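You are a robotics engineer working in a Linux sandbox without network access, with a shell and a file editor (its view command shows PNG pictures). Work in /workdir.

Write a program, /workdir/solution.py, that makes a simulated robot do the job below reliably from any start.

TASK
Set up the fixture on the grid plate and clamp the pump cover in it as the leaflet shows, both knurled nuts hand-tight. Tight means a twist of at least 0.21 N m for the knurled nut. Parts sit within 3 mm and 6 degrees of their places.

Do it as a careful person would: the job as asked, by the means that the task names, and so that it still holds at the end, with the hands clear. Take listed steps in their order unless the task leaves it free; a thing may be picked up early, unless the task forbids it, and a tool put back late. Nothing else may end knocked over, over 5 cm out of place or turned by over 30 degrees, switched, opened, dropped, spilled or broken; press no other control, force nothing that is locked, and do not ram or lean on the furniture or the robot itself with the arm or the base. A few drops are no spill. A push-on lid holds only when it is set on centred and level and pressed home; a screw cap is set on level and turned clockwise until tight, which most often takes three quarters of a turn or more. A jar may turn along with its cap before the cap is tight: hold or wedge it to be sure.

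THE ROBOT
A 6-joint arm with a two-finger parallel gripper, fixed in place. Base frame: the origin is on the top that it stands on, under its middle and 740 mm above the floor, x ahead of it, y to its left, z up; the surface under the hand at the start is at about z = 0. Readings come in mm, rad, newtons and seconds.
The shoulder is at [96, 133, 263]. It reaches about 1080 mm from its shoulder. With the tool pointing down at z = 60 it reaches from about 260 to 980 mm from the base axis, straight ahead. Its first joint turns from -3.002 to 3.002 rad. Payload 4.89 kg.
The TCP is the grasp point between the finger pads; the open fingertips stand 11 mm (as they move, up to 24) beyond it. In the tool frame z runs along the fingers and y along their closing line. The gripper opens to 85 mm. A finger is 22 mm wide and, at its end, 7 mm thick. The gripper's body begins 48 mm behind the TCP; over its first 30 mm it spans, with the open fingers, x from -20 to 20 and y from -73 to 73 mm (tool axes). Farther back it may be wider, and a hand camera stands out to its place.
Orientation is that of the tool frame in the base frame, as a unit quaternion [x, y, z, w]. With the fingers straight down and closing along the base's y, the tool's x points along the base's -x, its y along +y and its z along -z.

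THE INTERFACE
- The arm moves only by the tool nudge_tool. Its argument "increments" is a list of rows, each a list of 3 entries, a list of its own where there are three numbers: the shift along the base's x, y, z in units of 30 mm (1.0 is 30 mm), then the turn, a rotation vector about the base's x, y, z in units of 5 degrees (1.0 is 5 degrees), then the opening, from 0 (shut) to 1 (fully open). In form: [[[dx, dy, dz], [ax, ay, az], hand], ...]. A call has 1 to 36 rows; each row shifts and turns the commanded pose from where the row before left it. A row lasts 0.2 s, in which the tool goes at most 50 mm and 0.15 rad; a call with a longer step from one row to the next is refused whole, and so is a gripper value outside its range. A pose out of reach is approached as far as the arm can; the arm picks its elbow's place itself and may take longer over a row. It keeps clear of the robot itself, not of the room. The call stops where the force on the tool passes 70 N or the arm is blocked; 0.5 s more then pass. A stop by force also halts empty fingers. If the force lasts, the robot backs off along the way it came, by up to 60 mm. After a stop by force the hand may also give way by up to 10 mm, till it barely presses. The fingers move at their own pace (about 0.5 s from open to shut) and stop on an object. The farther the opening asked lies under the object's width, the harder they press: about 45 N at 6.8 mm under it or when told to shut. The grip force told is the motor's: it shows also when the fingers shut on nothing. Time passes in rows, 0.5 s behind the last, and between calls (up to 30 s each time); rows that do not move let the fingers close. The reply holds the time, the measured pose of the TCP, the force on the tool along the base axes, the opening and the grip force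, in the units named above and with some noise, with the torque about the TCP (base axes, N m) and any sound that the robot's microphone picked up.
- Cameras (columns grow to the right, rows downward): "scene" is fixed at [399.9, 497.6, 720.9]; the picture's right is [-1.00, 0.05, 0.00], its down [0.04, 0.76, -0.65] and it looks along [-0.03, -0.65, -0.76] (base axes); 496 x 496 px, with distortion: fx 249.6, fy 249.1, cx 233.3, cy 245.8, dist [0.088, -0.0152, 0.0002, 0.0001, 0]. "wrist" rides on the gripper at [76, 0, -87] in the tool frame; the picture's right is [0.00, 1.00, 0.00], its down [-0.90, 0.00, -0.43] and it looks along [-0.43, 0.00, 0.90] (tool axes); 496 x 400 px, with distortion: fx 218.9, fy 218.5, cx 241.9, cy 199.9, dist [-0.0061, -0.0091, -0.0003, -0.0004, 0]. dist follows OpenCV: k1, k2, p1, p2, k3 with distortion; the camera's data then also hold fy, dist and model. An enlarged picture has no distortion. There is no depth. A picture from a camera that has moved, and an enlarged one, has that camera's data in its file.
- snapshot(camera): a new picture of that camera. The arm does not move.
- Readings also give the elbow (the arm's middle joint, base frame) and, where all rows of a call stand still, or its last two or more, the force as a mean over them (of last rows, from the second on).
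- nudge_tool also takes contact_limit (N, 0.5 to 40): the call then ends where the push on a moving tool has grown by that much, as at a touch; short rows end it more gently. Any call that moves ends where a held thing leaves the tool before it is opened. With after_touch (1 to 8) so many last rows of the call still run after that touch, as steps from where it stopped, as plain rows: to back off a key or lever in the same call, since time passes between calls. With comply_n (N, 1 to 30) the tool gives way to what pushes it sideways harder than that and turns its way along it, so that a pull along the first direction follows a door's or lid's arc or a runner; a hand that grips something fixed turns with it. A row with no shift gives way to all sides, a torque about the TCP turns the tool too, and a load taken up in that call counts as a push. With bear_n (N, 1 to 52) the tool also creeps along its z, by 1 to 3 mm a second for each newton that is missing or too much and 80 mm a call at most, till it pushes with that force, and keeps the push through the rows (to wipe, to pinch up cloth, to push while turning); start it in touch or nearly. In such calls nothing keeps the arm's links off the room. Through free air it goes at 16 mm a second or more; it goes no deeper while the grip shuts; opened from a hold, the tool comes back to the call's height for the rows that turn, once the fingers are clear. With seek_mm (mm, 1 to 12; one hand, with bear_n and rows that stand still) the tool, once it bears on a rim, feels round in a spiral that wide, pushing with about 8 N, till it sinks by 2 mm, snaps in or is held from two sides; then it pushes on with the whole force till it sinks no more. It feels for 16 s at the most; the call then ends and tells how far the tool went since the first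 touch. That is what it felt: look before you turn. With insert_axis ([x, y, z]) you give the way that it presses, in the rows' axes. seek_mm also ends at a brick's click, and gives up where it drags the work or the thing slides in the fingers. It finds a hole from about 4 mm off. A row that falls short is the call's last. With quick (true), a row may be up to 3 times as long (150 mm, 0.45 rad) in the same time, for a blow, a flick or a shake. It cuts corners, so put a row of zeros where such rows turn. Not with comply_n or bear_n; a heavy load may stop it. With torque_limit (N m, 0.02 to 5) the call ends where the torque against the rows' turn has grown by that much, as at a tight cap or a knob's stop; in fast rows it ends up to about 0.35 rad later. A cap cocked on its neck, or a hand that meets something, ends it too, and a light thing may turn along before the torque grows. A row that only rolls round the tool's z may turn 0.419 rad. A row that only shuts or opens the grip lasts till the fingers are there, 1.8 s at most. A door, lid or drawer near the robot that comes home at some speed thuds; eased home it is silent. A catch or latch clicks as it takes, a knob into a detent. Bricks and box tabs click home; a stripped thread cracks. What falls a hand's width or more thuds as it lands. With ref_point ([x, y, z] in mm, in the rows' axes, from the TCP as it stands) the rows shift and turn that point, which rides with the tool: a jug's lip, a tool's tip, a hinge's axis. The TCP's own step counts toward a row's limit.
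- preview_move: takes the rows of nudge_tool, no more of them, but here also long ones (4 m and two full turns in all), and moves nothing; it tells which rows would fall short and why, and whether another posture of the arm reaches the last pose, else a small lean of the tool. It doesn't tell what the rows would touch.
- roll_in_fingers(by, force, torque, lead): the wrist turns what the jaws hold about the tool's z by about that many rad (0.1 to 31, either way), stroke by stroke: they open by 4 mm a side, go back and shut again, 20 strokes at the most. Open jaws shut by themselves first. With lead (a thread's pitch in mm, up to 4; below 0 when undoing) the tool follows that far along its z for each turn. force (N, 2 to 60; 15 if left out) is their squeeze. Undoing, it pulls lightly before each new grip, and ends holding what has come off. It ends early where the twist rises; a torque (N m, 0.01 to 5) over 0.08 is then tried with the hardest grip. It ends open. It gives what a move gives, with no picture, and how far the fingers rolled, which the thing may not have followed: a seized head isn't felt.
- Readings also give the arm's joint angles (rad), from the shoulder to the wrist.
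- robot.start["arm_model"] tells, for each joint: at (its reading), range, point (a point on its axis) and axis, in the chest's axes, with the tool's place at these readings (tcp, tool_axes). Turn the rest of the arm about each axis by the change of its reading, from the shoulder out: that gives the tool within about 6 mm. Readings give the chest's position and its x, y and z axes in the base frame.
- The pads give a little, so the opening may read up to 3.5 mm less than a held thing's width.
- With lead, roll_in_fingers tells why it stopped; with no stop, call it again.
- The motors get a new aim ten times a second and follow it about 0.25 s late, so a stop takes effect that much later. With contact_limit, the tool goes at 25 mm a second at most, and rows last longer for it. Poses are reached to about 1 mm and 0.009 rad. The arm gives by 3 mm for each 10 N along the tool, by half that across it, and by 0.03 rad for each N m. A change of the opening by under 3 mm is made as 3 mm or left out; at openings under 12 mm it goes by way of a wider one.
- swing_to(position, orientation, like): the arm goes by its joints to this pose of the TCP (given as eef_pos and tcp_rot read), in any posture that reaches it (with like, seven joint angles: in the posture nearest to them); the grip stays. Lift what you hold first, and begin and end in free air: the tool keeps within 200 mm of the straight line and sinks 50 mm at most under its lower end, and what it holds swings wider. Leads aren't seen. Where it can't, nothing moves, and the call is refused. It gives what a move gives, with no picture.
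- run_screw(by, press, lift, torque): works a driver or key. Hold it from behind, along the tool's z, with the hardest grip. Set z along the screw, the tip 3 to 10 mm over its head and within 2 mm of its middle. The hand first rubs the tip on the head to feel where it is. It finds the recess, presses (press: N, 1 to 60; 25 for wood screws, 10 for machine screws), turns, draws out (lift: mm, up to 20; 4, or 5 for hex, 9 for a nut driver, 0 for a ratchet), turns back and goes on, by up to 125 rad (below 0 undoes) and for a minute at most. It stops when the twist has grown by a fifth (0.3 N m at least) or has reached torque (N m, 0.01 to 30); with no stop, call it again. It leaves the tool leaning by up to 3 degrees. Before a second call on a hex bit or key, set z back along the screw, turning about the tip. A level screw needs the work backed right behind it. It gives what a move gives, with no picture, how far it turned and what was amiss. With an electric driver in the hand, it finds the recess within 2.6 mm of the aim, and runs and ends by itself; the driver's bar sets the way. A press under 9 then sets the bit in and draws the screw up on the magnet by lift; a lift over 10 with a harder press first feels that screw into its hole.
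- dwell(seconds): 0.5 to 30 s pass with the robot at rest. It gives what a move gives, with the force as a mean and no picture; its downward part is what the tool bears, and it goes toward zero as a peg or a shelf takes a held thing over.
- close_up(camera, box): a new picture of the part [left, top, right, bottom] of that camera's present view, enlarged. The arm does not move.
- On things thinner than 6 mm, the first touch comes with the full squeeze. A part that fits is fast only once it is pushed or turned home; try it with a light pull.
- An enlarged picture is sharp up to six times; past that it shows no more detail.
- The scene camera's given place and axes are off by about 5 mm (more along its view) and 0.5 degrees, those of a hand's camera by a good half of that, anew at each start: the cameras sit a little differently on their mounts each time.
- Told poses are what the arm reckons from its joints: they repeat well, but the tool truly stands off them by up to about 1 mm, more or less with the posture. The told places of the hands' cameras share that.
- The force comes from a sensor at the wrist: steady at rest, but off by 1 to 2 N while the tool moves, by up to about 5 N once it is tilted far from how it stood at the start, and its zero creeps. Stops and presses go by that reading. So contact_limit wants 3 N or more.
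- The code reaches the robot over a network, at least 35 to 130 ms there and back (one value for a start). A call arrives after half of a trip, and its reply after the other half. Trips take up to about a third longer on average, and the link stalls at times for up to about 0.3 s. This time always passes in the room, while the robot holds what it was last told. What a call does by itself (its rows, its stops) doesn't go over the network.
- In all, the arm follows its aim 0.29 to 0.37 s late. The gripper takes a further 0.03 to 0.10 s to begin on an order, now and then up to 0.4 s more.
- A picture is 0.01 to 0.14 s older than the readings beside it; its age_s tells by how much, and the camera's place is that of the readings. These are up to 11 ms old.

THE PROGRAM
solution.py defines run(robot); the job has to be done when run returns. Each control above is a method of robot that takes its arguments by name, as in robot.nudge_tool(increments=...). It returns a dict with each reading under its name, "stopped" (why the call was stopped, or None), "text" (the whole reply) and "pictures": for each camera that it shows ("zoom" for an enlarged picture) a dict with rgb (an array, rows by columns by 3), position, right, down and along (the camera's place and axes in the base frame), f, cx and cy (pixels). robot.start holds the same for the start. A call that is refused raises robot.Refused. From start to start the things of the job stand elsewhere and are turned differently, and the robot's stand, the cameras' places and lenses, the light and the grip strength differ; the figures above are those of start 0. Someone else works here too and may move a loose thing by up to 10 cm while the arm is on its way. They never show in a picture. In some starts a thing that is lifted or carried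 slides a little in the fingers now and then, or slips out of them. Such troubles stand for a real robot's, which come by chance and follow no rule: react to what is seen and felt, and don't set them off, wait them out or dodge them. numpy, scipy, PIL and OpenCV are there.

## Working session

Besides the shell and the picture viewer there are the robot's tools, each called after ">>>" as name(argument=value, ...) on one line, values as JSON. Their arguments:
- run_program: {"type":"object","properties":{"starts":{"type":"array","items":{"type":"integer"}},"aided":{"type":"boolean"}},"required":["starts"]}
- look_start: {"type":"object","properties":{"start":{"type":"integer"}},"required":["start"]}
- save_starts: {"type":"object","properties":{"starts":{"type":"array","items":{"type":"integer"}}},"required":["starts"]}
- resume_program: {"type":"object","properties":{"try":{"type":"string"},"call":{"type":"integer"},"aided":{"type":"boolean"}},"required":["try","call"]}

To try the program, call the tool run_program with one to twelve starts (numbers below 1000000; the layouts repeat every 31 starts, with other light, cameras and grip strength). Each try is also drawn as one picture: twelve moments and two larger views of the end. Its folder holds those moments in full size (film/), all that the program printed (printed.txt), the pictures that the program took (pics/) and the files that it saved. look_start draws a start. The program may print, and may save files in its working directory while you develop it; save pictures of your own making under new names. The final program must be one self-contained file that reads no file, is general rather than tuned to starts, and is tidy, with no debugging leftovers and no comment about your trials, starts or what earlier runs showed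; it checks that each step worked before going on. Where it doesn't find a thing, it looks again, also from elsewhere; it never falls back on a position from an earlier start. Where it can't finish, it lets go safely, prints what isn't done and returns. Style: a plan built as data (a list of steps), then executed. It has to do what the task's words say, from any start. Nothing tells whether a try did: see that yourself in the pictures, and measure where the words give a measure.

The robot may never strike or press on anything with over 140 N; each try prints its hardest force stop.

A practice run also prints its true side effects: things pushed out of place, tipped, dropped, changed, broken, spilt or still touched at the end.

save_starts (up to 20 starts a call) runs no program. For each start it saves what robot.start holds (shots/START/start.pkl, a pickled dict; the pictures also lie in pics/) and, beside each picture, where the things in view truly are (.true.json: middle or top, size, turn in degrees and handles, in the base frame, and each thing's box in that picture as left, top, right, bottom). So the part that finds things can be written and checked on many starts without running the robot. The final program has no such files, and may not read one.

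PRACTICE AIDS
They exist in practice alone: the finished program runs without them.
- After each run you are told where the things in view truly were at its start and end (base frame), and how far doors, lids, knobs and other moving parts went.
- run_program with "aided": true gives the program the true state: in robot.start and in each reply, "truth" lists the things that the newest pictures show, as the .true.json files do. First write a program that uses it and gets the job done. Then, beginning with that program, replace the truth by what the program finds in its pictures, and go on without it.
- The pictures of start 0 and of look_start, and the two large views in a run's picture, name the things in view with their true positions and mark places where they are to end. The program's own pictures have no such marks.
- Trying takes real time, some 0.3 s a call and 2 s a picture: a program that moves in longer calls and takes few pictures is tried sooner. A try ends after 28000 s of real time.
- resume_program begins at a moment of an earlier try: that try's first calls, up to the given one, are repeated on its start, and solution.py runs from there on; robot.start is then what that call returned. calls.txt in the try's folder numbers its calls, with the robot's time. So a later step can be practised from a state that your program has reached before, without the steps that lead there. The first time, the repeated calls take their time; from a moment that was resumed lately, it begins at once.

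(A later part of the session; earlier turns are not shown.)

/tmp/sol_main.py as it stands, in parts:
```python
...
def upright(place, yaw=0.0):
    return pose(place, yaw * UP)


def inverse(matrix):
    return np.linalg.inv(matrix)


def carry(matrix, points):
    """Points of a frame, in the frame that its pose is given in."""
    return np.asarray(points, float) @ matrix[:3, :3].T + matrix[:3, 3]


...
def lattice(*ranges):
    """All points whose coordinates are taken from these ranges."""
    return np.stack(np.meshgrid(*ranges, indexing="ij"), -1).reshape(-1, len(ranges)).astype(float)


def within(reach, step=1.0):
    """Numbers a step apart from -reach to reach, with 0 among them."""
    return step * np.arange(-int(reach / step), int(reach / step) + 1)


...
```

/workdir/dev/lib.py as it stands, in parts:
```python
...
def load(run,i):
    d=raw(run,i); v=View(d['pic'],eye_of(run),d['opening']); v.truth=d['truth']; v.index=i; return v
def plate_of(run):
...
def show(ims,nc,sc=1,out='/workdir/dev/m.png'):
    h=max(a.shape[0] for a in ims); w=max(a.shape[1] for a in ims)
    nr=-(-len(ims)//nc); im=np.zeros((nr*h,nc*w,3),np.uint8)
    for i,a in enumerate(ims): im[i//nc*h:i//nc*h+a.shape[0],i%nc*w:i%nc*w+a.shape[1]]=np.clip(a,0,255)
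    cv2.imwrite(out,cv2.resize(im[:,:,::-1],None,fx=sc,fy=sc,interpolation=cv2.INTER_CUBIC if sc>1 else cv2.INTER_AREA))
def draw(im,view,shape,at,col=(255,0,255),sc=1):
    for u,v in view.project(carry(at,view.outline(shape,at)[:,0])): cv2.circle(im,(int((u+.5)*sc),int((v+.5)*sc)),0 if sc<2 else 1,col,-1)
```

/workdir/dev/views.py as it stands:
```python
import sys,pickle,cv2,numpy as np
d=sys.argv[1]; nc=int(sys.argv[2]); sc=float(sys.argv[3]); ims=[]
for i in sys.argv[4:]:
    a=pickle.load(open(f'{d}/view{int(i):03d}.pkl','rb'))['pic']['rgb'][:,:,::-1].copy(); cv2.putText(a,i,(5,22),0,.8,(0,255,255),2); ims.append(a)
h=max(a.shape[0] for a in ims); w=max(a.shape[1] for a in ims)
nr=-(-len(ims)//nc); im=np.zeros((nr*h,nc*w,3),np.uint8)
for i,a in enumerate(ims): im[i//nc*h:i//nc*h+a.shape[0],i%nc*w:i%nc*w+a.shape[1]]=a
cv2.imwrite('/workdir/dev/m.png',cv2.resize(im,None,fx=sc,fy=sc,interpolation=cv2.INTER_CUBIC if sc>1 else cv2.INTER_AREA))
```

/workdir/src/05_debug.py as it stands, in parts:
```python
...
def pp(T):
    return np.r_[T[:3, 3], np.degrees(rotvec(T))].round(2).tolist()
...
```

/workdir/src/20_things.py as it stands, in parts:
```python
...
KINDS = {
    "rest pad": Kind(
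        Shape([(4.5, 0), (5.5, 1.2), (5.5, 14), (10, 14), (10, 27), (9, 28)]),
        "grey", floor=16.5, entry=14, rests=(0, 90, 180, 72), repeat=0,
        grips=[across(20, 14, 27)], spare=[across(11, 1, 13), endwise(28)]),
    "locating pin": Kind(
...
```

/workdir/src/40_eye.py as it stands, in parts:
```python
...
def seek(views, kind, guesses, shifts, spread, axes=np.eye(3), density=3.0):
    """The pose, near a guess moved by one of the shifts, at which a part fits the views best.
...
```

```bash
cd /workdir && cat src/40_eye.py
```

```text
# ---------------------------------------------------------------- pictures

CLEAR_ROWS = 212  # the hand never shows in the rows of the wrist picture above this one
DIRECTIONS = 12

# log(red / green) and log(blue / green), counted from the table's, and how much they vary.
HUES = {"table": (0, 0, 0.045), "grey": (0.14, 0.13, 0.055), "brass": (0.33, -0.42, 0.13),
        "red": (1.0, -0.07, 0.27), "blue": (-0.17, 0.48, 0.13)}


def camera_pose(picture):
    axes = np.transpose([picture[axis] for axis in ("right", "down", "along")])
    return pose(picture["position"], Rotation.from_matrix(axes).as_rotvec())


def disc(radius):
    return cv2.getStructuringElement(cv2.MORPH_ELLIPSE, (2 * int(round(radius)) + 1,) * 2)


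class View:
    """An enlarged picture of the wrist camera, with the camera's and the tool's pose."""

    def __init__(self, picture, eye, opening, shrink=1):
        self.picture, self.eye, self.opening = picture, eye, opening
        self.told = camera_pose(picture)
        self.tool = self.told @ inverse(eye.mount)
        self.focal = picture["f"] / shrink
        self.centre = np.array([picture["cx"], picture["cy"]]) / shrink - 0.5
        self.rgb = cv2.resize(picture["rgb"].astype(np.float32), None, fx=1 / shrink,
                              fy=1 / shrink, interpolation=cv2.INTER_AREA)
        self.size = np.array(self.rgb.shape[1::-1])
        soft = cv2.GaussianBlur(np.sqrt((self.rgb + 2) / 255), (0, 0), 0.9)
        self.slopes = [cv2.Sobel(soft, -1, *order, scale=1 / 8) for order in ((1, 0), (0, 1))]
        self.grain = 0.002 + 2.5 * np.median(np.linalg.norm(self.slopes[0], axis=-1))
        self._shrunk = {}

    def coarse(self, point, density=1.5):
        """The same view with about so many pixels to a mm at that point."""
        shrink = int(round(self.scale(point) / density))
        if shrink > 1 and shrink not in self._shrunk:
            self._shrunk[shrink] = View(self.picture, self.eye, self.opening, shrink)
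        return self._shrunk.get(shrink, self)

    @cached_property
    def paints(self):
        """For each colour, where the picture has it."""
        light = np.log(cv2.GaussianBlur(self.rgb, (0, 0), 0.8) + 6) - self.eye.table_light
        hue, level = light[..., ::2] - light[..., 1:2], light.mean(2)
        nearest = np.argmin([np.linalg.norm(hue - centre, axis=-1) / spread
                             for *centre, spread in HUES.values()], 0)
        paints = {name: nearest == index for index, name in enumerate(HUES)}
        black = paints["table"] & (level < -0.9)
        paints["table"] &= ~black
        paints["grey"] |= black
        paints["pale"] = paints["grey"] & (level > -0.6)
        return {name: mask.astype(np.float32) for name, mask in paints.items()}

    @cached_property
    def contrasts(self):
        """For each direction, where the picture has an edge across it."""
        angles = np.arange(DIRECTIONS, dtype=np.float32) * np.pi / DIRECTIONS
        return [cv2.GaussianBlur(self._strength(*self.slopes, normal)[1], (0, 0), 0.8)
                for normal in np.c_[np.cos(angles), np.sin(angles)]]

    @property
    def camera(self):
        return self.told @ self.eye.correction

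    def project(self, points):
        local = carry(inverse(self.camera), points)
        return local[..., :2] / np.maximum(local[..., 2:], 1) * self.focal + self.centre

    def ground(self, pixels, z):
        """Where the rays through these pixels meet the level z."""
        flat = (np.asarray(pixels, float) - self.centre) / self.focal
        rays = np.concatenate([flat, np.ones_like(flat[..., :1])], -1) @ self.camera[:3, :3].T
        origin = self.camera[:3, 3]
        return origin + rays * (z - origin[2]) / np.minimum(rays[..., 2:], -1e-3)

    def scale(self, point):
        """Pixels to a mm at that point."""
        return self.focal / carry(inverse(self.camera), point)[2]

    @staticmethod
    def sample(image, pixels):
        pixels = pixels.astype(np.float32)
        return cv2.remap(image, pixels[..., 0], pixels[..., 1], cv2.INTER_LINEAR,
                         borderMode=cv2.BORDER_REPLICATE)

    def shows(self, points, margin=2):
        """Which points lie in the picture and not behind the hand."""
        points = np.asarray(points, float)
        pixels = self.project(points)
        inside = ((pixels > margin) & (pixels < self.size - 1 - margin)).all(-1)
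        local = inverse(self.tool)
        origin = carry(local, self.camera[:3, 3])
        rays = (carry(local, points) - origin)[..., None, :] + 1e-9
        boxes = hand_boxes(self.opening + 2)[:4]
        boxes = np.concatenate([boxes, boxes * (1, -1, 1)])
        a, b = (boxes[:, 0] - origin) / rays, (boxes[:, 1] - origin) / rays
        enter, leave = np.minimum(a, b).max(-1), np.maximum(a, b).min(-1)
        return inside & ~((enter < leave) & (enter < 1) & (leave > 0)).any(-1)

    def outline(self, shape, at):
        """The shape's edges that this view shows, in the shape's frame."""
        edges = shape.edges(carry(inverse(at), self.camera[:3, 3]))
        return edges[self.shows(carry(at, edges[:, 0]))]

    def trace(self, edges, at):
        """The edges' pixels, and their normals in the picture."""
        pixels = self.project(carry(at, edges[:, 0]))
        along = unit(self.project(carry(at, edges[:, 0] + 0.1 * edges[:, 1])) - pixels)
        return pixels, along @ [[0, 1], [-1, 0]]

    def _strength(self, dx, dy, normal):
        """From 0 to 1: how clearly these slopes are those of an edge with that normal."""
        nx, ny = normal[..., :1], normal[..., 1:]
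        slope = np.maximum(np.linalg.norm(dx * nx + dy * ny, axis=-1)
                           - np.linalg.norm(dy * nx - dx * ny, axis=-1), 0)
        return slope, slope ** 2 / (slope ** 2 + self.grain ** 2)

    def snap(self, pixels, normals, reach):
        """The picture's edges near the pixels: how far along the normals, and how clear."""
        steps = np.linspace(-2.5, 2.5, 21) * reach
        probes = pixels[:, None] + steps[:, None] * normals[:, None]
        slope, clear = self._strength(*(self.sample(s, probes) for s in self.slopes),
                                      normals[:, None])
        near = np.exp(-0.5 * (steps / reach) ** 2)
        weight = (slope * clear) ** 1.5 * near + 1e-9
        return weight @ steps / weight.sum(1), (clear * near).max(1)

    def match(self, edges, at, shifts, paint=None, core=()):
        """For each shift of the pose: the share of the edges that fit, less where the
        points of the core don't have that paint."""
        pixels, normals = self.trace(edges, at)
        middle = carry(at, edges[:, 0].mean(0))
        offsets = self.project(middle + shifts) - self.project(middle)
        low = offsets.min(0)
        size = np.ceil(offsets.max(0) - low).astype(int) + 2

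        def mean(images, pixels):
            total = sum(cv2.getRectSubPix(image, size.tolist(), centre.tolist())
                        for image, centre in zip(images, pixels + low + (size - 1) / 2))
            return map_coordinates(total, (offsets - low).T[::-1], order=1) / len(pixels)

        sectors = np.round(np.arctan2(normals[:, 1], normals[:, 0]) / np.pi * DIRECTIONS)
        share = mean([self.contrasts[int(sector) % DIRECTIONS] for sector in sectors], pixels)
        if len(core):
            share *= np.minimum(mean([self.paints[paint]] * len(core), self.project(core)) / 0.6, 1)
        return share

    def scores(self, kind, at, shifts):
        """How well a part fits at each shift of its pose, and how many of its edges show."""
        edges, core = self.outline(kind.shape, at), carry(at, kind.shape.core)
        if len(edges) < 12:
            return np.zeros(len(shifts)), 1e-9
        edges, shown = edges[::1 + len(edges) // 120], len(edges)
        return self.match(edges, at, shifts, kind.colour, core[self.shows(core)]), shown

    def agreement(self, kind, at):
        """From 0 to 1: how well a part at that pose explains the picture."""
        edges, core = self.outline(kind.shape, at), carry(at, kind.shape.core)
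        core = core[self.shows(core)]
        if len(edges) < 12 or not len(core):
            return 0.0
        painted = self.sample(self.coarse(core[0]).paints[kind.colour],
                              self.coarse(core[0]).project(core)[None]).mean()
        return self.snap(*self.trace(edges, at), 1.0)[1].mean() * min(painted / 0.6, 1)

    def detail(self, points):
        """How much fine print there is on a face, given as a plan of its points."""
        face = self.sample(np.log(self.rgb.mean(2) + 8), self.project(points))
        return np.median(np.abs(cv2.GaussianBlur(face, (0, 0), 1.5) - cv2.GaussianBlur(face, (0, 0), 6)))

    def blobs(self, kind, level, known):
        """Places at that level where there is a patch of the part's colour and about its
        size, outside the known clouds of points."""
        mask = self.paints[kind.colour].astype(np.uint8)
        scale = self.scale(self.ground(self.size / 2, level))
        for cloud in known:
            cloud = cloud[carry(inverse(self.camera), cloud)[:, 2] > 20]
            if not len(cloud):
                continue
            pixels = np.clip(self.project(cloud), -5000, 5000).astype(np.int32)
            cv2.fillConvexPoly(mask, cv2.convexHull(pixels), 0)
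        length, width = np.ptp(kind.shape.cloud, axis=0).max(), np.ptp(kind.shape.cloud[:, 1])
        outlines = cv2.findContours(mask, cv2.RETR_LIST, cv2.CHAIN_APPROX_SIMPLE)[0]
        for outline in outlines:
            if cv2.contourArea(outline) < (0.6 * width * scale) ** 2:
                cv2.fillPoly(mask, [outline], 1)
        solid = cv2.distanceTransform(mask, cv2.DIST_L2, 3) / scale
        spots = []
        for least in (0.12 * width, 0.3 * width):
            _, _, stats, centres = cv2.connectedComponentsWithStats((solid > least).astype(np.uint8))
            spots += [self.ground(centre, level) for (*_, area), centre in zip(stats[1:], centres[1:])
                      if (0.4 * width - 2 * least) * width < area / scale ** 2 < 2 * length * width]
        return [spot for spot in spots if self.shows(spot)]


def refine(views, shape, at, spread, axes=np.eye(3)):
    """Fit a shape's pose to the edges in the views.

    spread: how far it may be off along and about the axes (columns), in mm and rad.
    """
    spread, change, centre, start = np.array(spread, float), np.zeros(6), carry(at, shape.middle), at

    def moved(change):
        step = change * spread
        return shifted(turned(start, axes @ step[3:], centre), axes @ step[:3])

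    for reach in (3, 2, 2, 1.5, 1.2, 1.2):
        rows = [np.zeros((0, 8))]
        for view in views:
            edges = view.outline(shape, at)
            if len(edges) >= 12:
                pixels, normals = view.trace(edges, at)
                slopes = [((view.project(carry(moved(change + 0.01 * d), edges[:, 0])) - pixels)
                           * normals).sum(1) / 0.01 for d in np.eye(6)]
                rows.append(np.transpose([*view.snap(pixels, normals, reach), *slopes]))
        rows = np.concatenate(rows)
        offsets, clear, slopes, step = rows[:, 0], rows[:, 1], rows[:, 2:], np.zeros(6)
        for _ in range(3):
            weight = clear ** 2 / (1 + ((offsets - slopes @ step) / (0.6 * reach)) ** 2) / reach ** 2
            step = np.linalg.solve(slopes.T * weight @ slopes + np.eye(6),
                                   slopes.T * weight @ offsets - change)
        change += step
        at = moved(change)
    return at


def seek(views, kind, guesses, shifts, spread, axes=np.eye(3), density=3.0):
    """The pose, near a guess moved by one of the shifts, at which a part fits the views best.

    Gives its agreement and the pose.
    """
    rough, fitted = [], []
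    for at in guesses:
        scores, weights = zip(*(view.coarse(at[:3, 3], density).scores(kind, at, shifts)
                                for view in views))
        total = np.average(scores, 0, weights) - 0.0005 * np.linalg.norm(shifts, axis=1)
        for _ in range(1 + (len(guesses) < 4)):
            rough.append((total.max(), shifted(at, shifts[total.argmax()])))
            total[np.linalg.norm(shifts - shifts[total.argmax()], axis=1) < 2] = 0
    rough.sort(key=first, reverse=True)
    for score, at in rough[:3]:
        if score > max(0.15, 0.8 * rough[0][0]):
            at = refine(views, kind.shape, at, spread, axes)
            fitted.append((np.mean([view.agreement(kind, at) for view in views]), at))
    return max(fitted, key=first, default=(0.0, guesses[0]))


class Eye:
    """The wrist camera."""

    def __init__(self, arm):
        self.arm = arm
        picture = arm.robot.start["pictures"]["wrist"]
        self.mount = inverse(arm.at) @ camera_pose(picture)
        self.correction = np.eye(4)
        self.table_light = None
        self.focal, self.centre = picture["f"], np.array([picture["cx"], picture["cy"]])
        self.size = np.array(picture["rgb"].shape[1::-1], float)

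    def shoot(self, low, high):
        box = np.r_[np.maximum(low, 0), np.minimum(high, self.size)]
        reply = self.arm.robot.close_up(camera="wrist", box=box.round().astype(int).tolist())
        view = View(reply["pictures"]["zoom"], self, self.arm.opening)
        if DEBUG:
            keep_view(view, reply)
        return view

    def look(self, points, margin):
        """A picture of the points and so many mm round them."""
        local = carry(inverse(self.arm.at @ self.mount @ self.correction), np.atleast_2d(points))
        depth = np.maximum(local[:, 2:], 30)
        pixels, pad = local[:, :2] / depth * self.focal + self.centre, margin * self.focal / depth
        low = np.clip((pixels - pad).min(0), 0, self.size - 1)
        high = np.clip((pixels + pad).max(0), 0, self.size - 1)
        half = self.size / 2 * np.clip(((high - low) / self.size).max(), 1 / 6, 1)
        middle = np.clip((low + high) / 2, half, self.size - half)
        return self.shoot(middle - half, middle + half)

    def take_table_colour(self, view, plate):
        """Colours are judged against that of the table round the plate."""
        around = lattice(within(200, 5), within(110, 5), [-PLATE_THICK])
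        around = carry(plate, around[(np.abs(around[:, :2]) > (170, 85)).any(1)])
        colours = view.sample(view.rgb, view.project(around[view.shows(around)])[None])[0]
        self.table_light = np.median(np.log(colours + 6), 0)

    def stand(self, point, yaw, distance, slant=0.0, lean=0.0):
        """The tool's pose that has point at that distance, slant off the fingers' direction."""
        tool = hand_pose((0, 0, 0), yaw, lean)
        ray = tool[:3, :3] @ (-np.sin(slant), 0, np.cos(slant))
        return shifted(tool, point - distance * ray - carry(tool, self.mount[:3, 3]))

    def calibrate(self, views, plate, top):
        """Correct the camera's mount by views of the plate, whose top is at z = top.

        Gives the plate's pose and the share of the holes' rims that fits.
        """
        def place(x):
            self.correction = pose(x[:3], x[3:6] / 300)
            return upright((x[6], x[7], top), x[8] / 100)

        x = np.r_[np.zeros(6), plate[:2, 3], 100 * yaw_of(plate)]
        for reach in (0, 3, 2, 1.5, 1.2, 1.2, 1.2):
            plate, seen = place(x), []
            for view in views:
                rims = GRID_RIMS[view.shows(carry(plate, GRID_RIMS[:, 0]))]
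                pixels, normals = view.trace(rims, plate)
                if reach:
                    offsets, clear = view.snap(pixels, normals, reach)
                else:
                    shifts = lattice(within(14, 0.5), within(14, 0.5), [0])
                    shift = shifts[view.match(rims, plate, shifts).argmax()]
                    moved = view.project(carry(plate, rims[:, 0]) + shift) - pixels
                    offsets, clear = (moved * normals).sum(1), np.ones(len(rims))
                seen.append((view, rims[:, 0], pixels, normals, offsets, clear))

            def misfit(x):
                plate = place(x)
                return np.concatenate([x[:6] / 3] + [
                    clear * (((view.project(carry(plate, points)) - pixels) * normals).sum(1) - offsets)
                    for view, points, pixels, normals, offsets, clear in seen])

            x = least_squares(misfit, x, loss="soft_l1", f_scale=0.5 * reach or 3, max_nfev=8).x
        return place(x), np.concatenate([entry[-1] for entry in seen]).mean()


def best_stamp(layers, step, turn):
    """The cell and the yaw at which points, laid on plans with x down the rows, score most.

    layers: pairs of a plan and its points. The score is the product of the layers' means.
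    """
    margin = int(max(np.linalg.norm(points, axis=1).max() for _, points in layers) / step) + 2
    padded = [np.pad(plan.astype(np.float32), margin) for plan, _ in layers]
    (rows, columns), best = layers[0][0].shape, ((0, 0), 0.0, 0.0)
    for yaw in np.arange(0, turn, 1.5 * DEG):
        total = 1.0
        for plan, (_, points) in zip(padded, layers):
            cells = np.round(carry(upright((0, 0, 0), yaw), points) / step).astype(int) + margin
            total = total * sum(plan[i:i + rows, j:j + columns] for i, j, _ in cells) / len(cells)
        if total.max() > best[2]:
            best = (np.unravel_index(total.argmax(), total.shape), yaw, total.max())
    return best


def find_grid(view, z, step=2.0):
    """The pose at which the plate's holes fit the picture best, and the share that is there."""
    corners = view.ground([(0, 0), (view.size[0], 0), view.size, (0, view.size[1])], z)[:, :2]
    below = view.camera[:2, 3]
    low, high = np.maximum(corners.min(0), below - 550), np.minimum(corners.max(0), below + 550)
    x, y = np.meshgrid(*(np.arange(a, b, step) for a, b in zip(low, high)), indexing="ij")
    pixels = view.project(np.dstack([x, y, np.full_like(x, z)]))
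    light = np.log(view.sample(view.rgb.mean(2), pixels) + 8)
    around = cv2.morphologyEx(light, cv2.MORPH_CLOSE, np.ones((int(18 / step),) * 2))
    dark = np.minimum(cv2.GaussianBlur(around - light, (0, 0), 1.0) / 0.5, 1)
    dark *= ((pixels > 0) & (pixels < view.size)).all(-1)
    spots = np.maximum(dark - 2 * cv2.blur(dark, (int(40 / step),) * 2) + 0.2, 0) * (dark > 0.3)
    cell, yaw, share = best_stamp([(spots, GRID)], step, np.pi)
    return upright((x[cell], y[cell], z), yaw), share


class Ground:
    """A plan of the table round the plate, made from views."""

    STEP = 4
    BLOCK_HEIGHT = 25

    def __init__(self, views, plate):
        steps = within(680, self.STEP)
        cells = plate[:3, 3] + lattice(steps, steps, [-PLATE_THICK])
        self.cells = cells.reshape(len(steps), len(steps), 3)
        self.on_plate = PLATE.contains(carry(inverse(plate), self.cells + UP), -8)
        self.bare = self._painted(views, 0, "table")
        self.pale = self._painted(views, 0, "pale")
        self.solid = (self._painted(views, 0, "grey", "brass") & ~self.bare
                      & ~self._painted(views, self.BLOCK_HEIGHT, "table"))

    def _painted(self, views, height, *paints):
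        """The cells that, at that height, have one of these paints in some view."""
        painted = np.zeros(self.cells.shape[:2], bool)
        for view in views:
            pixels = view.project(self.cells + height * UP)
            hit = view.sample(sum(view.paints[paint] for paint in paints), pixels) > 0.5
            hit &= ((pixels > 0) & (pixels < view.size)).all(-1)
            painted[hit] |= view.shows(self.cells[hit] + height * UP)
        return painted

    def leaflet(self):
        """The leaflet's pose and how well it fits: a straight edge between paper and table."""
        half = LEAFLET_WIDTH / 2
        before = lattice(within(half, 20), [-5], [0])
        beside = lattice([-half - 20, -half - 6, half + 6, half + 20], [-5, 8], [0])
        behind = lattice(np.linspace(5 - half, half - 5, 16), [5, 50], [0])
        cell, yaw, share = best_stamp([(self.bare, np.r_[before, beside]),
                                       (self.pale & ~self.bare & ~self.on_plate, behind)],
                                      self.STEP, 2 * np.pi)
        return upright(self.cells[cell], yaw), share

    def blocks(self, things):
        """Points on the tops of broad things other than these, such as the rack."""
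        solid = (self.solid & ~self.on_plate & (self._room(things) > 5)).astype(np.uint8)
        broad = cv2.dilate(cv2.erode(solid, disc(22 / self.STEP)), disc(32 / self.STEP))
        return self.cells[(solid & broad) > 0] + self.BLOCK_HEIGHT * UP

    def _room(self, things):
        clouds = np.concatenate([thing.cloud[::3, :2] for thing in things] + [[(1e6, 1e6)]])
        return KDTree(clouds).query(self.cells[..., :2], distance_upper_bound=200)[0]

    def clearings(self, things, base, near):
        """A few places with much bare table round them, in easy reach and not far from near."""
        room = self.STEP * cv2.distanceTransform(self.bare.astype(np.uint8), cv2.DIST_L2, 3)
        merit = (np.minimum(np.minimum(room, self._room(things)), 100) - 0.08 * apart(self.cells, near)
                 - 0.3 * np.maximum(np.abs(apart(self.cells, base) - 520) - 100, 0))
        merit[np.minimum(room, self._room(things)) < 45] = -np.inf
        for _ in range(3):
            if merit.max() > -np.inf:
                spot = self.cells[np.unravel_index(merit.argmax(), merit.shape)]
                merit[apart(self.cells, spot) < 120] = -np.inf
                yield spot
```

```bash
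cd /workdir && ls runs/ && ls runs/015_start3 | head -20 && sed -n 366,400p runs/015_start3/log.txt | cut -c1-330
```

```text
002_start1
003_start0
004_start0
005_start0
006_start0
007_start0
008_start0
008_start1
009_start0
010_start1
010_start2
010_start3
010_start4
010_start5
010_start6
010_start7
011_start1
012_start1
013_start1
014_start0
014_start1
014_start2
014_start4
015_start2
015_start3
015_start4
015_start5
015_start6
015_start7
016_start7
017_start7
018_start7
019_start0
calls.txt
film
film.png
log.txt
pics
printed.txt
solution.py
view000.pkl
view001.pkl
view002.pkl
view003.pkl
view004.pkl
view005.pkl
view006.pkl
view007.pkl
view008.pkl
view009.pkl
view010.pkl
view011.pkl
view012.pkl
grasp knurled nut 39.38 lean 0.0 tip [-0.0, -0.0, 4.55] open 45.5 [508.8, -85.58, 67.66] 0.0
      >  564.7 [621.8, -198.3, 127.8] [-0.2, -0.1, -0.4] 39.2  
      >  569.4 [650.4, 64.4, 105.2] [0.1, 0.0, -0.3] 45.4  
      >  570.8 [650.3, 62.9, 53.7] [0.6, 0.1, 0.5] 45.4  
locate knurled nut 71 0.92 [1.42, -0.03, -0.08]
    truth [650.0, 64.0, 9.0] -41.0 0 err [1.13, -0.89, -0.42] tilt 0.07
      > {'contact_limit': 6} 573.0 [650.2, 63.0, 27.8] [0.3, 0.4, 0.1] 45.4  
      >  575.1 [650.2, 63.0, 27.7] [0.4, 0.3, -0.1] 31.3  ['mean force: [0.18, 0.27, -0.07]']
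locate knurled nut 72 0.9 [0.16, -0.47, -0.09]
    truth [651.0, 63.0, 9.0] -42.0 0 err [0.3, -0.35, -0.52] tilt 0.13
      >  576.7 [650.7, 62.7, 45.0] [-0.1, 0.1, -0.8] 31.3  
      >  579.9 [506.7, -84.0, 127.9] [0.2, 0.4, -0.7] 31.3  
      >  580.9 [507.9, -85.6, 115.1] [0.2, 0.6, -0.4] 31.3  
in hand 73 0.9 was 0.9 [0.0, 0.0, 0.0] [-0.0, -0.0, -0.0]
    truth [508.0, -86.0, 96.0] -68.0 0 err [1.17, -0.34, -0.07] tilt 0.27
      >  582.0 [507.8, -84.3, 107.7] [0.4, 0.2, -0.5] 31.3  
      >  583.0 [507.3, -85.4, 107.3] [0.2, 0.2, -0.8] 31.3  
      >  584.0 [507.1, -85.1, 108.0] [0.1, 0.0, -1.0] 31.3  
      > {'contact_limit': 8} 585.7 [507.7, -85.2, 104.6] [0.2, 0.5, 0.1] 31.0 stopped in row 4: the force on the tool changed by as much as was asked 
depth [0.21, -0.15, 8.88] end 7.5
      roll_in_fingers {'by': 31, 'force': 20, 'torque': 0.35, 'lead': 1.25} 607.4 [507.8, -85.0, 101.5] [0.3, 0.2, 0.4] 0.0 the grip shut on nothing ['mean force: [0.38, 0.3, 0.34]', 'fingers rolled: 3.142', 'strokes: 2']
left 5.77
      roll_in_fingers {'by': -2, 'force': 30, 'lead': -1.25} 609.7 [507.7, -85.0, 101.5] [0.3, 0.2, 0.4] 0.0 the jaws are shut, and hold nothing ['mean force: [0.36, 0.29, 0.33]', 'fingers rolled: 0.0', 'strokes: 0']
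TROUBLE it did not run down tight
      >  610.9 [507.8, -85.0, 101.5] [0.5, 0.2, 0.2] 7.9  ['mean force: [0.36, 0.32, 0.32]']
      >  612.7 [507.5, -85.0, 151.3] [0.1, 0.5, -0.6] 7.9  
      >  614.4 [595.7, -150.2, 230.1] [0.1, 0.6, -0.3] 85.0  
locate pump cover 74 0.91 [-0.34, 0.26, -0.23]
    truth [565.0, -141.0, 53.0] 134.0 0 err [0.43, -0.95, -1.0] tilt 0.28
locate thick washer 74 0.98 [0.66, -0.01, -0.03]
    truth [510.0, -85.0, 65.0] 125.0 0 err [-0.25, -0.5, -0.37] tilt 0.0
locate knurled nut 74 0.93 [0.59, -0.01, -0.02]
    truth [622.0, -198.0, 77.0] 34.0 0 err [0.57, -0.61, -0.25] tilt 0.01
===== knurled nut (80, 0, 46) 614.4
      >  617.2 [511.1, -93.3, 288.3] [0.3, 0.2, -0.3] 85.0  
```

```bash
cd /workdir && sed -n 345,375p runs/015_start6/log.txt | cut -c1-360; cat dev/exp_head.py
```

```text
locate knurled nut 71 0.9 [0.11, -0.28, 0.13]
    truth [873.0, -48.0, 9.0] -115.0 0 err [-0.22, 0.44, 0.09] tilt 0.02
      > {'contact_limit': 6} 376.3 [872.7, -47.6, 27.9] [-0.5, -0.1, -0.3] 45.5  
      >  378.3 [872.7, -47.6, 27.8] [-0.7, 0.4, 0.1] 32.0  ['mean force: [-0.49, 0.11, -0.01]']
locate knurled nut 72 0.82 [-0.58, 0.17, -0.02]
    truth [872.0, -48.0, 9.0] -115.0 0 err [0.2, 0.61, 0.07] tilt 0.04
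      >  379.7 [872.2, -47.3, 39.6] [-0.1, 0.1, -2.0] 32.0  
      >  383.0 [658.4, -161.1, 126.9] [0.0, -0.1, -1.1] 32.0  
      >  384.0 [657.3, -160.6, 115.1] [0.2, -0.1, -0.6] 32.0  
in hand 73 0.83 was 0.83 [0.0, 0.0, 0.0] [-0.0, 0.0, -0.0]
    truth [657.0, -161.0, 96.0] -120.0 0 err [-0.09, 0.7, 0.2] tilt 0.19
      >  385.1 [658.6, -160.9, 107.4] [-0.3, 0.0, -0.8] 32.0  
      >  386.0 [657.6, -161.2, 107.2] [-0.3, 0.1, -0.8] 32.0  
      > {'contact_limit': 8} 387.9 [657.4, -160.2, 104.1] [-0.4, 0.1, 0.4] 32.0 stopped in row 4: the force on the tool changed by as much as was asked 
depth [-0.3, 0.64, 8.57] end 7.5
      roll_in_fingers {'by': 31, 'force': 20, 'torque': 0.35, 'lead': 1.25} 450.3 [657.5, -161.6, 101.6] [-0.8, -0.1, -0.2] 48.1  ['mean force: [-0.6, -0.29, -0.29]', 'fingers rolled: 16.406', 'strokes: 6']
left 6.06
      roll_in_fingers {'by': 31, 'force': 20, 'torque': 0.35, 'lead': 1.25} 513.0 [657.4, -162.5, 98.5] [-0.2, -0.5, 0.1] 48.1  ['mean force: [-0.44, -0.22, 0.11]', 'fingers rolled: 15.708', 'strokes: 6']
left 2.97
      roll_in_fingers {'by': 31, 'force': 20, 'torque': 0.35, 'lead': 1.25} 550.0 [657.6, -162.9, 97.7] [-0.6, -0.2, -0.5] 48.1 the twist at the wrist rose to the torque asked for ['mean force: [-0.61, -0.2, -0.21]', 'fingers rolled: 5.428', 'strokes: 4']
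left 2.17
      roll_in_fingers {'by': -2, 'force': 30, 'lead': -1.25} 561.3 [657.9, -162.8, 98.1] [-0.8, -0.1, -0.1] 45.5  ['mean force: [-0.79, 0.0, -0.26]', 'fingers rolled: -2.007', 'strokes: 2']
TROUBLE it did not run down tight
      >  562.5 [657.9, -162.8, 98.1] [-0.8, -0.1, -0.4] 53.6  ['mean force: [-0.74, -0.05, -0.24]']
      >  564.2 [657.4, -162.5, 148.5] [-0.6, 0.0, -0.8] 54.0  
      >  565.7 [631.8, -111.7, 221.9] [-0.5, -0.3, -0.5] 85.1  
locate pump cover 74 0.92 [0.35, 0.64, -0.25]
    truth [601.0, -105.0, 53.0] -45.0 0 err [-0.09, 0.51, -0.74] tilt 0.34
locate thick washer 74 0.46 [-0.17, -5.89, 0.01]
    truth [657.0, -162.0, 65.0] 117.0 0 err [0.7, -5.62, 0.08] tilt 0.05
locate thick washer 74 0.99 [-0.4, 0.63, -0.04]
import numpy as np
Z = [0, 0, 0]
def run(robot):
    def n(rows, **k):
        s = robot.nudge_tool(increments=rows, **k)
        print(k or '', s['time'], s['eef_pos'], s['contact_force'], s['ft_torque'], s['opening'], s['finger_force'], (s['stopped'] or '')[:70], s.get('heard') or '')
        return s
    def tr():
        print('   ', *[(t['name'][-3:], [round(c) for c in t['centre']], t['tilt']) for t in robot.snapshot(camera='wrist')['truth'] if t['name'][-3:] in ('pad', 'pin', 'ver') and t['centre'][2] > 21])
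```

```bash
cd /workdir && sed -n 222,300p runs/015_start2/log.txt | cut -c1-230
```

```text
      >  253.1 [678.5, -535.3, 87.0] [-0.2, 0.1, 0.9] 34.5  
locate heel post 51 0.9 [-0.07, -0.22, 0.12]
    truth [671.0, -543.0, 26.0] 145.0 0 err [-0.2, 0.2, -0.52] tilt 0.11
      >  254.1 [677.5, -537.4, 86.5] [0.0, 0.4, 1.0] 34.5  
      >  255.0 [677.5, -535.9, 86.3] [0.2, -0.1, 0.4] 34.5  
      > {'contact_limit': 6} 257.4 [670.0, -543.9, 43.6] [0.4, 0.1, 1.2] 34.5  
      >  258.7 [669.9, -543.8, 43.5] [-0.3, 0.0, 1.1] 19.6  ['mean force: [-0.06, 0.21, 1.23]']
locate heel post 52 0.83 [-0.17, 0.61, 0.14]
    truth [671.0, -542.0, 26.0] 145.0 1 err [-0.32, -0.31, -0.37] tilt 0.29
      >  260.6 [669.5, -543.7, 83.4] [0.1, 0.3, 0.0] 19.6  
      >  266.1 [516.4, -92.7, 134.5] [0.4, 0.0, 0.5] 19.6  
      >  267.4 [516.0, -92.8, 80.5] [-1.7, 1.5, 13.9] 19.6  
in hand 53 0.56 was 0.84 [0.25, -0.2, 18.16] [0.84, -17.88, -0.1]
    truth [518.0, -98.0, 47.0] -142.0 27 err [-0.32, 2.5, -2.03] tilt 18.21
      >  269.0 [519.2, -99.1, 80.3] [-0.1, -0.3, -0.1] 19.6  
      >  270.0 [518.8, -99.0, 85.1] [0.1, 0.0, -0.3] 19.6  
      > {'contact_limit': 8} 271.7 [519.0, -98.9, 79.7] [0.1, -0.6, 0.8] 19.6 stopped in row 6: the force on the tool changed by as much as was asked 
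      > {'bear_n': 12, 'seek_mm': 4, 'insert_axis': [0, 0, -1]} 283.2 [517.9, -98.8, 58.3] [-0.4, -0.5, 1.1] 19.6 stopped in row 2: it sank and bears again, or is held from two sides ['mean force: [-0.92, 0.95, 7.86]', 'the tool w
depth [-0.99, 0.11, -10.0] end 0
      >  284.3 [517.9, -98.8, 58.2] [0.2, -0.5, 0.2] 28.3  ['mean force: [-0.12, -0.43, 0.49]']
      >  285.8 [517.7, -100.2, 95.3] [0.0, -0.5, -0.4] 28.3  
locate heel post 54 0.31 [5.99, -3.21, -0.01]
    truth [522.0, -96.0, 32.0] -149.0 90 err [-0.11, 1.14, 1.35] tilt 0.07
TROUBLE it is not seen in its seat
      >  287.0 [517.7, -100.2, 95.2] [0.1, -0.5, -0.4] 36.3  ['mean force: [0.16, -0.53, -0.21]']
      >  288.7 [518.2, -101.0, 145.5] [0.3, -0.3, -0.2] 36.3  
      >  290.7 [642.1, -198.7, 208.2] [0.0, 0.1, 0.3] 85.1  
locate pump cover 55 0.93 [1.19, 1.57, -0.21]
    truth [601.0, -176.0, 53.0] 135.0 0 err [0.42, 0.64, -1.11] tilt 0.44
locate heel post 55 0.74 [0.17, -0.39, -0.03]
    truth [686.0, -262.0, 34.0] -174.0 0 err [-0.02, 0.43, -0.69] tilt 0.04
===== heel post (120, 0, -14) 290.7
      >  293.1 [520.9, -110.6, 287.8] [0.2, -0.9, 0.2] 85.1  
      >  297.0 [524.9, -94.0, 287.6] [-0.2, -1.0, 0.1] 85.1  
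sighting heel post 0.73 [521.86, -95.55, 31.86] 90.0 True
      >  299.9 [524.1, -94.4, 130.7] [0.2, -0.3, 0.6] 85.1  
      >  303.8 [521.1, -97.5, 130.7] [0.2, -0.2, 0.1] 85.1  
  inspect 58 [('heel post', 0.82, 90)]
    truth [522.0, -96.0, 32.0] -149.0 90 err [-0.33, 0.75, -0.14] tilt 90.0
grasp heel post 6.89 lean 45.0 tip [0.71, -0.0, 25.88] open 34.0 [515.88, -91.67, 7.86] 0.0
      >  306.4 [501.2, -61.2, 105.2] [0.0, 0.7, 1.6] 34.5  
      >  307.5 [501.4, -61.0, 71.0] [0.0, 0.5, 1.8] 34.5  
locate heel post 60 0.92 [0.51, -0.16, 0.29]
    truth [522.0, -96.0, 32.0] -149.0 90 err [0.14, 0.57, 0.12] tilt 90.07
      > {'contact_limit': 6} 309.9 [513.6, -80.0, 48.8] [-0.1, 0.7, 1.9] 34.5  
      >  311.2 [513.5, -79.9, 49.0] [0.2, 0.7, 2.1] 19.6  ['mean force: [-0.04, 0.74, 2.0]']
locate heel post 61 0.88 [-0.36, 0.48, -0.05]
    truth [522.0, -96.0, 32.0] -150.0 90 err [0.17, 1.28, 0.1] tilt 90.0
in hand 62 0.88 was 0.88 [0.0, 0.0, 0.0] [0.0, -0.0, 0.0]
    truth [522.0, -96.0, 32.0] -150.0 90 err [0.17, 1.28, 0.1] tilt 90.0
      >  312.3 [513.5, -79.9, 48.8] [-1.6, 0.3, 19.8] 19.6  
      >  313.2 [513.4, -79.8, 46.8] [-2.2, 0.1, 33.5] 19.6  
      >  314.2 [513.5, -79.8, 46.7] [-3.7, -0.6, 46.9] 19.6  
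      > {'contact_limit': 8} 315.5 [513.5, -80.1, 46.8] [-0.1, 0.4, 3.4] 19.6 stopped in row 4: the force on the tool changed by as much as was asked 
      > {'bear_n': 12, 'seek_mm': 4, 'insert_axis': [0, 0, -1]} 332.6 [512.9, -75.7, 46.7] [-1.5, 1.4, 8.9] 19.6  ['mean force: [-0.26, 0.79, 9.43]', 'the tool went since the first touch: [-0.5, 4.4, 0.0]']
depth [-0.6, 4.2, 21.61] end 0
      >  333.4 [513.6, -76.5, 46.9] [0.0, 0.3, 2.1] 19.6  
in hand 63 0.89 was 0.88 [-1.6, 0.04, -1.16] [-0.2, 0.58, -0.19]
    truth [523.0, -92.0, 32.0] -149.0 90 err [0.04, 0.5, 0.22] tilt 90.01
      >  334.6 [513.7, -77.1, 46.7] [1.1, 9.0, 20.6] 19.6  
      >  335.5 [513.9, -77.3, 46.6] [3.6, 14.8, 39.7] 19.6  
      >  336.4 [513.7, -77.3, 46.6] [4.8, 23.1, 56.4] 19.6  
      > {'contact_limit': 8} 337.6 [513.8, -77.0, 46.7] [-0.1, 1.5, 6.3] 19.6 stopped in row 3: the force on the tool changed by as much as was asked 
      > {'bear_n': 12, 'seek_mm': 4, 'insert_axis': [0, 0, -1]} 354.5 [513.3, -76.3, 46.8] [0.2, 4.8, 8.1] 19.6  ['mean force: [-0.08, 1.07, 9.39]', 'the tool went since the first touch: [-0.5, 0.7, 0.0]']
depth [-0.03, 3.17, 23.85] end 0
      >  355.4 [513.3, -76.3, 46.7] [-1.4, 4.0, 8.8] 19.6  
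in hand 64 0.84 was 0.88 [0.0, 0.0, 0.0] [0.0, 0.0, 0.0]
    truth [522.0, -92.0, 32.0] -150.0 90 err [0.66, 0.48, 0.56] tilt 90.88
      >  356.3 [513.8, -77.4, 46.6] [-0.4, 10.8, 26.9] 19.6  
      >  357.2 [513.7, -77.5, 46.6] [1.8, 17.6, 43.4] 19.6  
      >  358.1 [513.5, -77.5, 46.5] [2.6, 23.0, 61.6] 19.6  
      > {'contact_limit': 8} 359.2 [513.6, -77.1, 46.7] [0.2, 2.8, 7.1] 19.6 stopped in row 3: the force on the tool passed its limit at 79 N (the readings are from after the stop) ['stops so far: 1, the hardest at 79 N']
TROUBLE stopped in row 3: the force on the tool passed its limit at 79 N (the readings are from after the stop); the commanded pose is now the measured one
      >  361.2 [513.6, -77.5, 112.0] [0.2, 0.4, 0.8] 19.6  ['stops so far: 1, the hardest at 79 N']
      >  364.4 [472.8, 97.4, 64.4] [-0.5, -2.6, -0.4] 19.6  ['stops so far: 1, the hardest at 79 N']
      > {'contact_limit': 5} 367.1 [471.6, 97.3, 43.7] [-0.4, -2.0, 0.9] 19.6 stopped in row 11: the force on the tool changed by as much as was asked ['stops so far: 1, the hardest at 79 N']
      >  368.2 [471.5, 97.3, 43.6] [-0.9, -1.7, 0.4] 28.3  ['mean force: [-0.55, -1.68, 0.38]', 'stops so far: 1, the hardest at 79 N']
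      >  369.7 [476.9, 75.1, 67.7] [-0.4, -1.4, -0.5] 28.3  ['stops so far: 1, the hardest at 79 N']
      >  370.8 [476.8, 75.1, 67.6] [-0.5, -1.4, -0.4] 36.3  ['mean force: [-0.51, -1.45, -0.49]', 'stops so far: 1, the hardest at 79 N']
```

```bash
cd /workdir && sed -n 368,381p runs/015_start4/log.txt | cut -c1-230; echo; sed -n 515,528p runs/015_start2/log.txt | cut -c1-230; grep -n "roll_in" runs/015_start3/calls.txt | cut -c1-150; grep -n " 58[0-9]\.\|^.* 60[0-9]\." runs/015_start3/calls.txt | cut -c1-120
```

```text
    truth [724.0, 61.0, 9.0] -157.0 0 err [-1.7, -1.88, -0.4] tilt 0.04
      >  399.5 [722.6, 59.1, 54.4] [-0.5, -0.3, 0.8] 46.1  
      > {'contact_limit': 6} 401.5 [722.5, 58.8, 27.5] [-0.4, -0.4, 1.4] 46.1  
      >  402.8 [722.5, 58.9, 27.5] [-0.4, 0.2, 1.5] 31.7  ['mean force: [-0.5, 0.04, 1.5]']
locate knurled nut 79 0.68 [-0.3, 0.24, 0.01]
    truth [724.0, 61.0, 9.0] -158.0 0 err [-1.99, -1.65, -0.39] tilt 0.07
      >  404.4 [722.2, 58.8, 45.1] [-0.5, 0.0, -0.4] 31.7  
      >  407.7 [654.9, -166.2, 126.9] [0.6, -0.1, -0.3] 31.7  
      >  408.7 [654.8, -165.1, 114.9] [0.2, -0.5, 0.0] 31.7  
in hand 80 0.74 was 0.68 [0.0, 0.0, 0.0] [0.0, 0.0, -0.0]
    truth [657.0, -163.0, 96.0] -163.0 1 err [-2.47, -1.5, -0.01] tilt 0.54
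TROUBLE it has slid askew in the fingers
      >  410.0 [654.7, -165.0, 120.4] [-0.4, 0.0, -0.4] 31.7  
      >  414.2 [674.9, 159.6, 46.3] [-0.8, -0.5, 0.2] 31.7  

    truth [396.0, -132.0, 12.0] -102.0 42 err [0.23, 1.58, 0.9] tilt 41.69
      >  748.2 [390.0, -105.7, 50.3] [0.3, 0.3, 1.1] 46.0  ['stops so far: 1, the hardest at 79 N']
      > {'contact_limit': 6} 750.1 [393.1, -122.4, 31.0] [-0.2, 0.7, 1.2] 46.0  ['stops so far: 1, the hardest at 79 N']
      >  751.4 [393.1, -122.4, 31.2] [0.1, 0.4, 1.8] 30.4  ['mean force: [0.16, 0.41, 1.63]', 'stops so far: 1, the hardest at 79 N']
locate knurled nut 103 0.69 [0.36, -0.26, -0.28]
    truth [396.0, -132.0, 13.0] -98.0 42 err [0.53, 1.3, -0.38] tilt 41.7
      >  752.8 [392.6, -122.1, 48.9] [0.5, 0.1, -0.8] 30.4  ['stops so far: 1, the hardest at 79 N']
      >  755.2 [543.5, -125.5, 128.8] [-0.4, -0.7, -1.2] 30.4  ['stops so far: 1, the hardest at 79 N']
      >  756.1 [543.9, -125.3, 115.6] [-0.1, -0.6, -0.8] 30.4  ['stops so far: 1, the hardest at 79 N']
in hand 104 0.83 was 0.73 [0.0, 0.0, 0.0] [-0.0, 0.0, 0.0]
    truth [545.0, -120.0, 95.0] -106.0 1 err [0.19, 0.61, 0.35] tilt 0.37
TROUBLE it has slid askew in the fingers
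      >  757.3 [543.5, -125.1, 127.2] [0.5, -0.3, -1.8] 30.4  ['stops so far: 1, the hardest at 79 N']
      >  760.6 [470.9, 106.4, 49.6] [0.0, -0.9, -1.4] 30.4  ['stops so far: 1, the hardest at 79 N']
308:308 458.9 s roll_in_fingers
309:309 522.8 s roll_in_fingers
310:310 560.7 s roll_in_fingers
331:331 607.4 s roll_in_fingers
332:332 609.7 s roll_in_fingers
325:325 580.9 s nudge_tool
326:326 581.0 s close_up
327:327 582.0 s nudge_tool
328:328 583.0 s nudge_tool
329:329 584.0 s nudge_tool
330:330 585.7 s nudge_tool
331:331 607.4 s roll_in_fingers
332:332 609.7 s roll_in_fingers
```

```bash
cd /workdir && grep -n -A3 "def is_straight" runs/015_start4/solution.py; sed -n 360,368p runs/015_start4/log.txt | cut -c1-200; cat dev/lib.py; python dev/views.py runs/015_start4 3 0.8 78 79 80
```

```text
1490:    def is_straight(self):
1491-        return -self.held[2, 2] > np.cos(3 * DEG) and apart(carry(self.held, self.shape.middle), UP) < 2
1492-
1493-
locate thick washer 77 0.79 [0.74, -0.27, 0.01]
    truth [544.0, -49.0, 65.0] 128.0 0 err [-0.73, -1.72, -0.53] tilt 0.02
===== knurled nut (-80, 0, 46) 391.6
grasp knurled nut 38.68 lean 0.0 tip [0.0, 0.0, 4.55] open 45.5 [655.41, -163.83, 67.46] 0.0
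      >  393.1 [542.7, -49.9, 113.3] [-0.4, 0.0, -0.1] 29.9  
      >  397.0 [720.1, 58.5, 105.1] [-0.6, 0.2, 0.9] 46.1  
      >  398.4 [721.4, 59.9, 53.3] [0.2, -0.1, 0.7] 46.1  
locate knurled nut 78 0.81 [1.39, -0.18, 0.14]
    truth [724.0, 61.0, 9.0] -157.0 0 err [-1.7, -1.88, -0.4] tilt 0.04
import glob,pickle,os,sys,types
import numpy as np
np.set_printoptions(suppress=True,precision=2,linewidth=170)
exec(''.join(open(f).read() for f in sorted(glob.glob('/workdir/src/[0-9]*.py'))))
def log(*a): print(*[np.round(np.float64(x), 2).tolist() if isinstance(x, (np.ndarray, float, np.floating)) else x for x in a])
say=log
RUNS=['009_start0']+[f'010_start{k}' for k in range(1,8)]
def raw(run,i): return pickle.load(open(f'/workdir/runs/{run}/view{i:03d}.pkl','rb'))
def nviews(run): return len(glob.glob(f'/workdir/runs/{run}/view*.pkl'))
_eyes={}
def eye_of(run):
    if run not in _eyes:
        d=raw(run,nviews(run)-1); e=Eye.__new__(Eye); e.mount,e.correction=d['mount'],d['corr']; _eyes[run]=e; e.take_table_colour(load(run,1),plate_of(run))
    return _eyes[run]
def load(run,i):
    d=raw(run,i); v=View(d['pic'],eye_of(run),d['opening']); v.truth=d['truth']; v.index=i; return v
def plate_of(run):
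    L=open(f'/workdir/runs/{run}/log.txt').read().split('\n')
    p=eval([l for l in L if l.startswith('calibrated')][0].split('calibrated ')[1].split(']')[0]+']')
    T=upright(p[:3],np.radians(p[5]))
    m=[l for l in L if l.startswith('label')]
    if m:
        m=eval(m[0][6:])
        if m[0]>m[1]: T=T@upright((0,0,0),np.pi)
    return T
def survey(run): return [v for v in (load(run,i) for i in range(8,14)) if v.camera[2,3]>400]
def show(ims,nc,sc=1,out='/workdir/dev/m.png'):
    h=max(a.shape[0] for a in ims); w=max(a.shape[1] for a in ims)
    nr=-(-len(ims)//nc); im=np.zeros((nr*h,nc*w,3),np.uint8)
    for i,a in enumerate(ims): im[i//nc*h:i//nc*h+a.shape[0],i%nc*w:i%nc*w+a.shape[1]]=np.clip(a,0,255)
    cv2.imwrite(out,cv2.resize(im[:,:,::-1],None,fx=sc,fy=sc,interpolation=cv2.INTER_CUBIC if sc>1 else cv2.INTER_AREA))
def draw(im,view,shape,at,col=(255,0,255),sc=1):
    for u,v in view.project(carry(at,view.outline(shape,at)[:,0])): cv2.circle(im,(int((u+.5)*sc),int((v+.5)*sc)),0 if sc<2 else 1,col,-1)
```

View /workdir/dev/m.png

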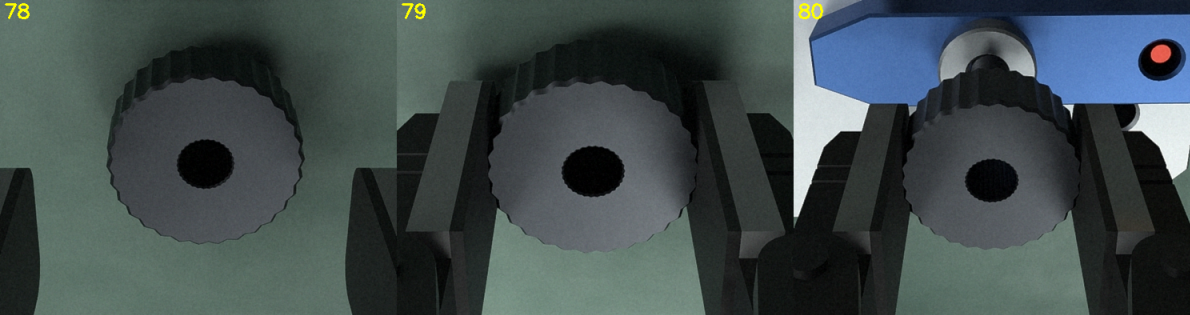

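```bash
cd /workdir && cat > dev/t1.py <<'E'
exec(open('/workdir/dev/lib.py').read())
run='015_start4'
v=load(run,79); P=plate_of(run)
k=KINDS['knurled nut']
at=upright((722,59.35,P[2,3]-22))
s,at=seek([v],k,[at],lattice(within(4,.5),within(4,.5),[0]),(2,2,.2,.003,.003,.05))
held=inverse(v.tool)@at
print(s,pp(at),pp(held),carry(held,k.shape.middle), np.degrees(np.arccos(-held[2,2])), pp(v.tool), pp(v.eye.correction))
ims=[]
for i,a in ((79,at),(80,load(run,80).tool@held)):
    w=load(run,i); im=w.rgb.copy(); draw(im,w,k.shape,a); ims.append(im); print(pp(w.tool),pp(a))
show(ims,2,1.2)
E
python dev/t1.py
```

```text
0.671203856529201 [721.94, 59.25, -0.59, 0.01, 0.01, 0.0] [2.06, -0.78, 28.19, -162.89, -75.96, 0.61] [ 1.99 -0.76 19.19] 0.4686817375979296 [721.33, 57.37, 27.62, 162.9, 75.97, -0.61] [-1.8, 2.84, 0.94, 0.26, 0.07, 0.02]
[721.33, 57.37, 27.62, 162.9, 75.97, -0.61] [721.94, 59.25, -0.59, 0.01, 0.01, 0.0]
[653.58, -166.25, 115.02, 165.66, 68.32, -0.49] [654.5, -164.68, 86.8, -0.47, -0.31, -5.18]
```

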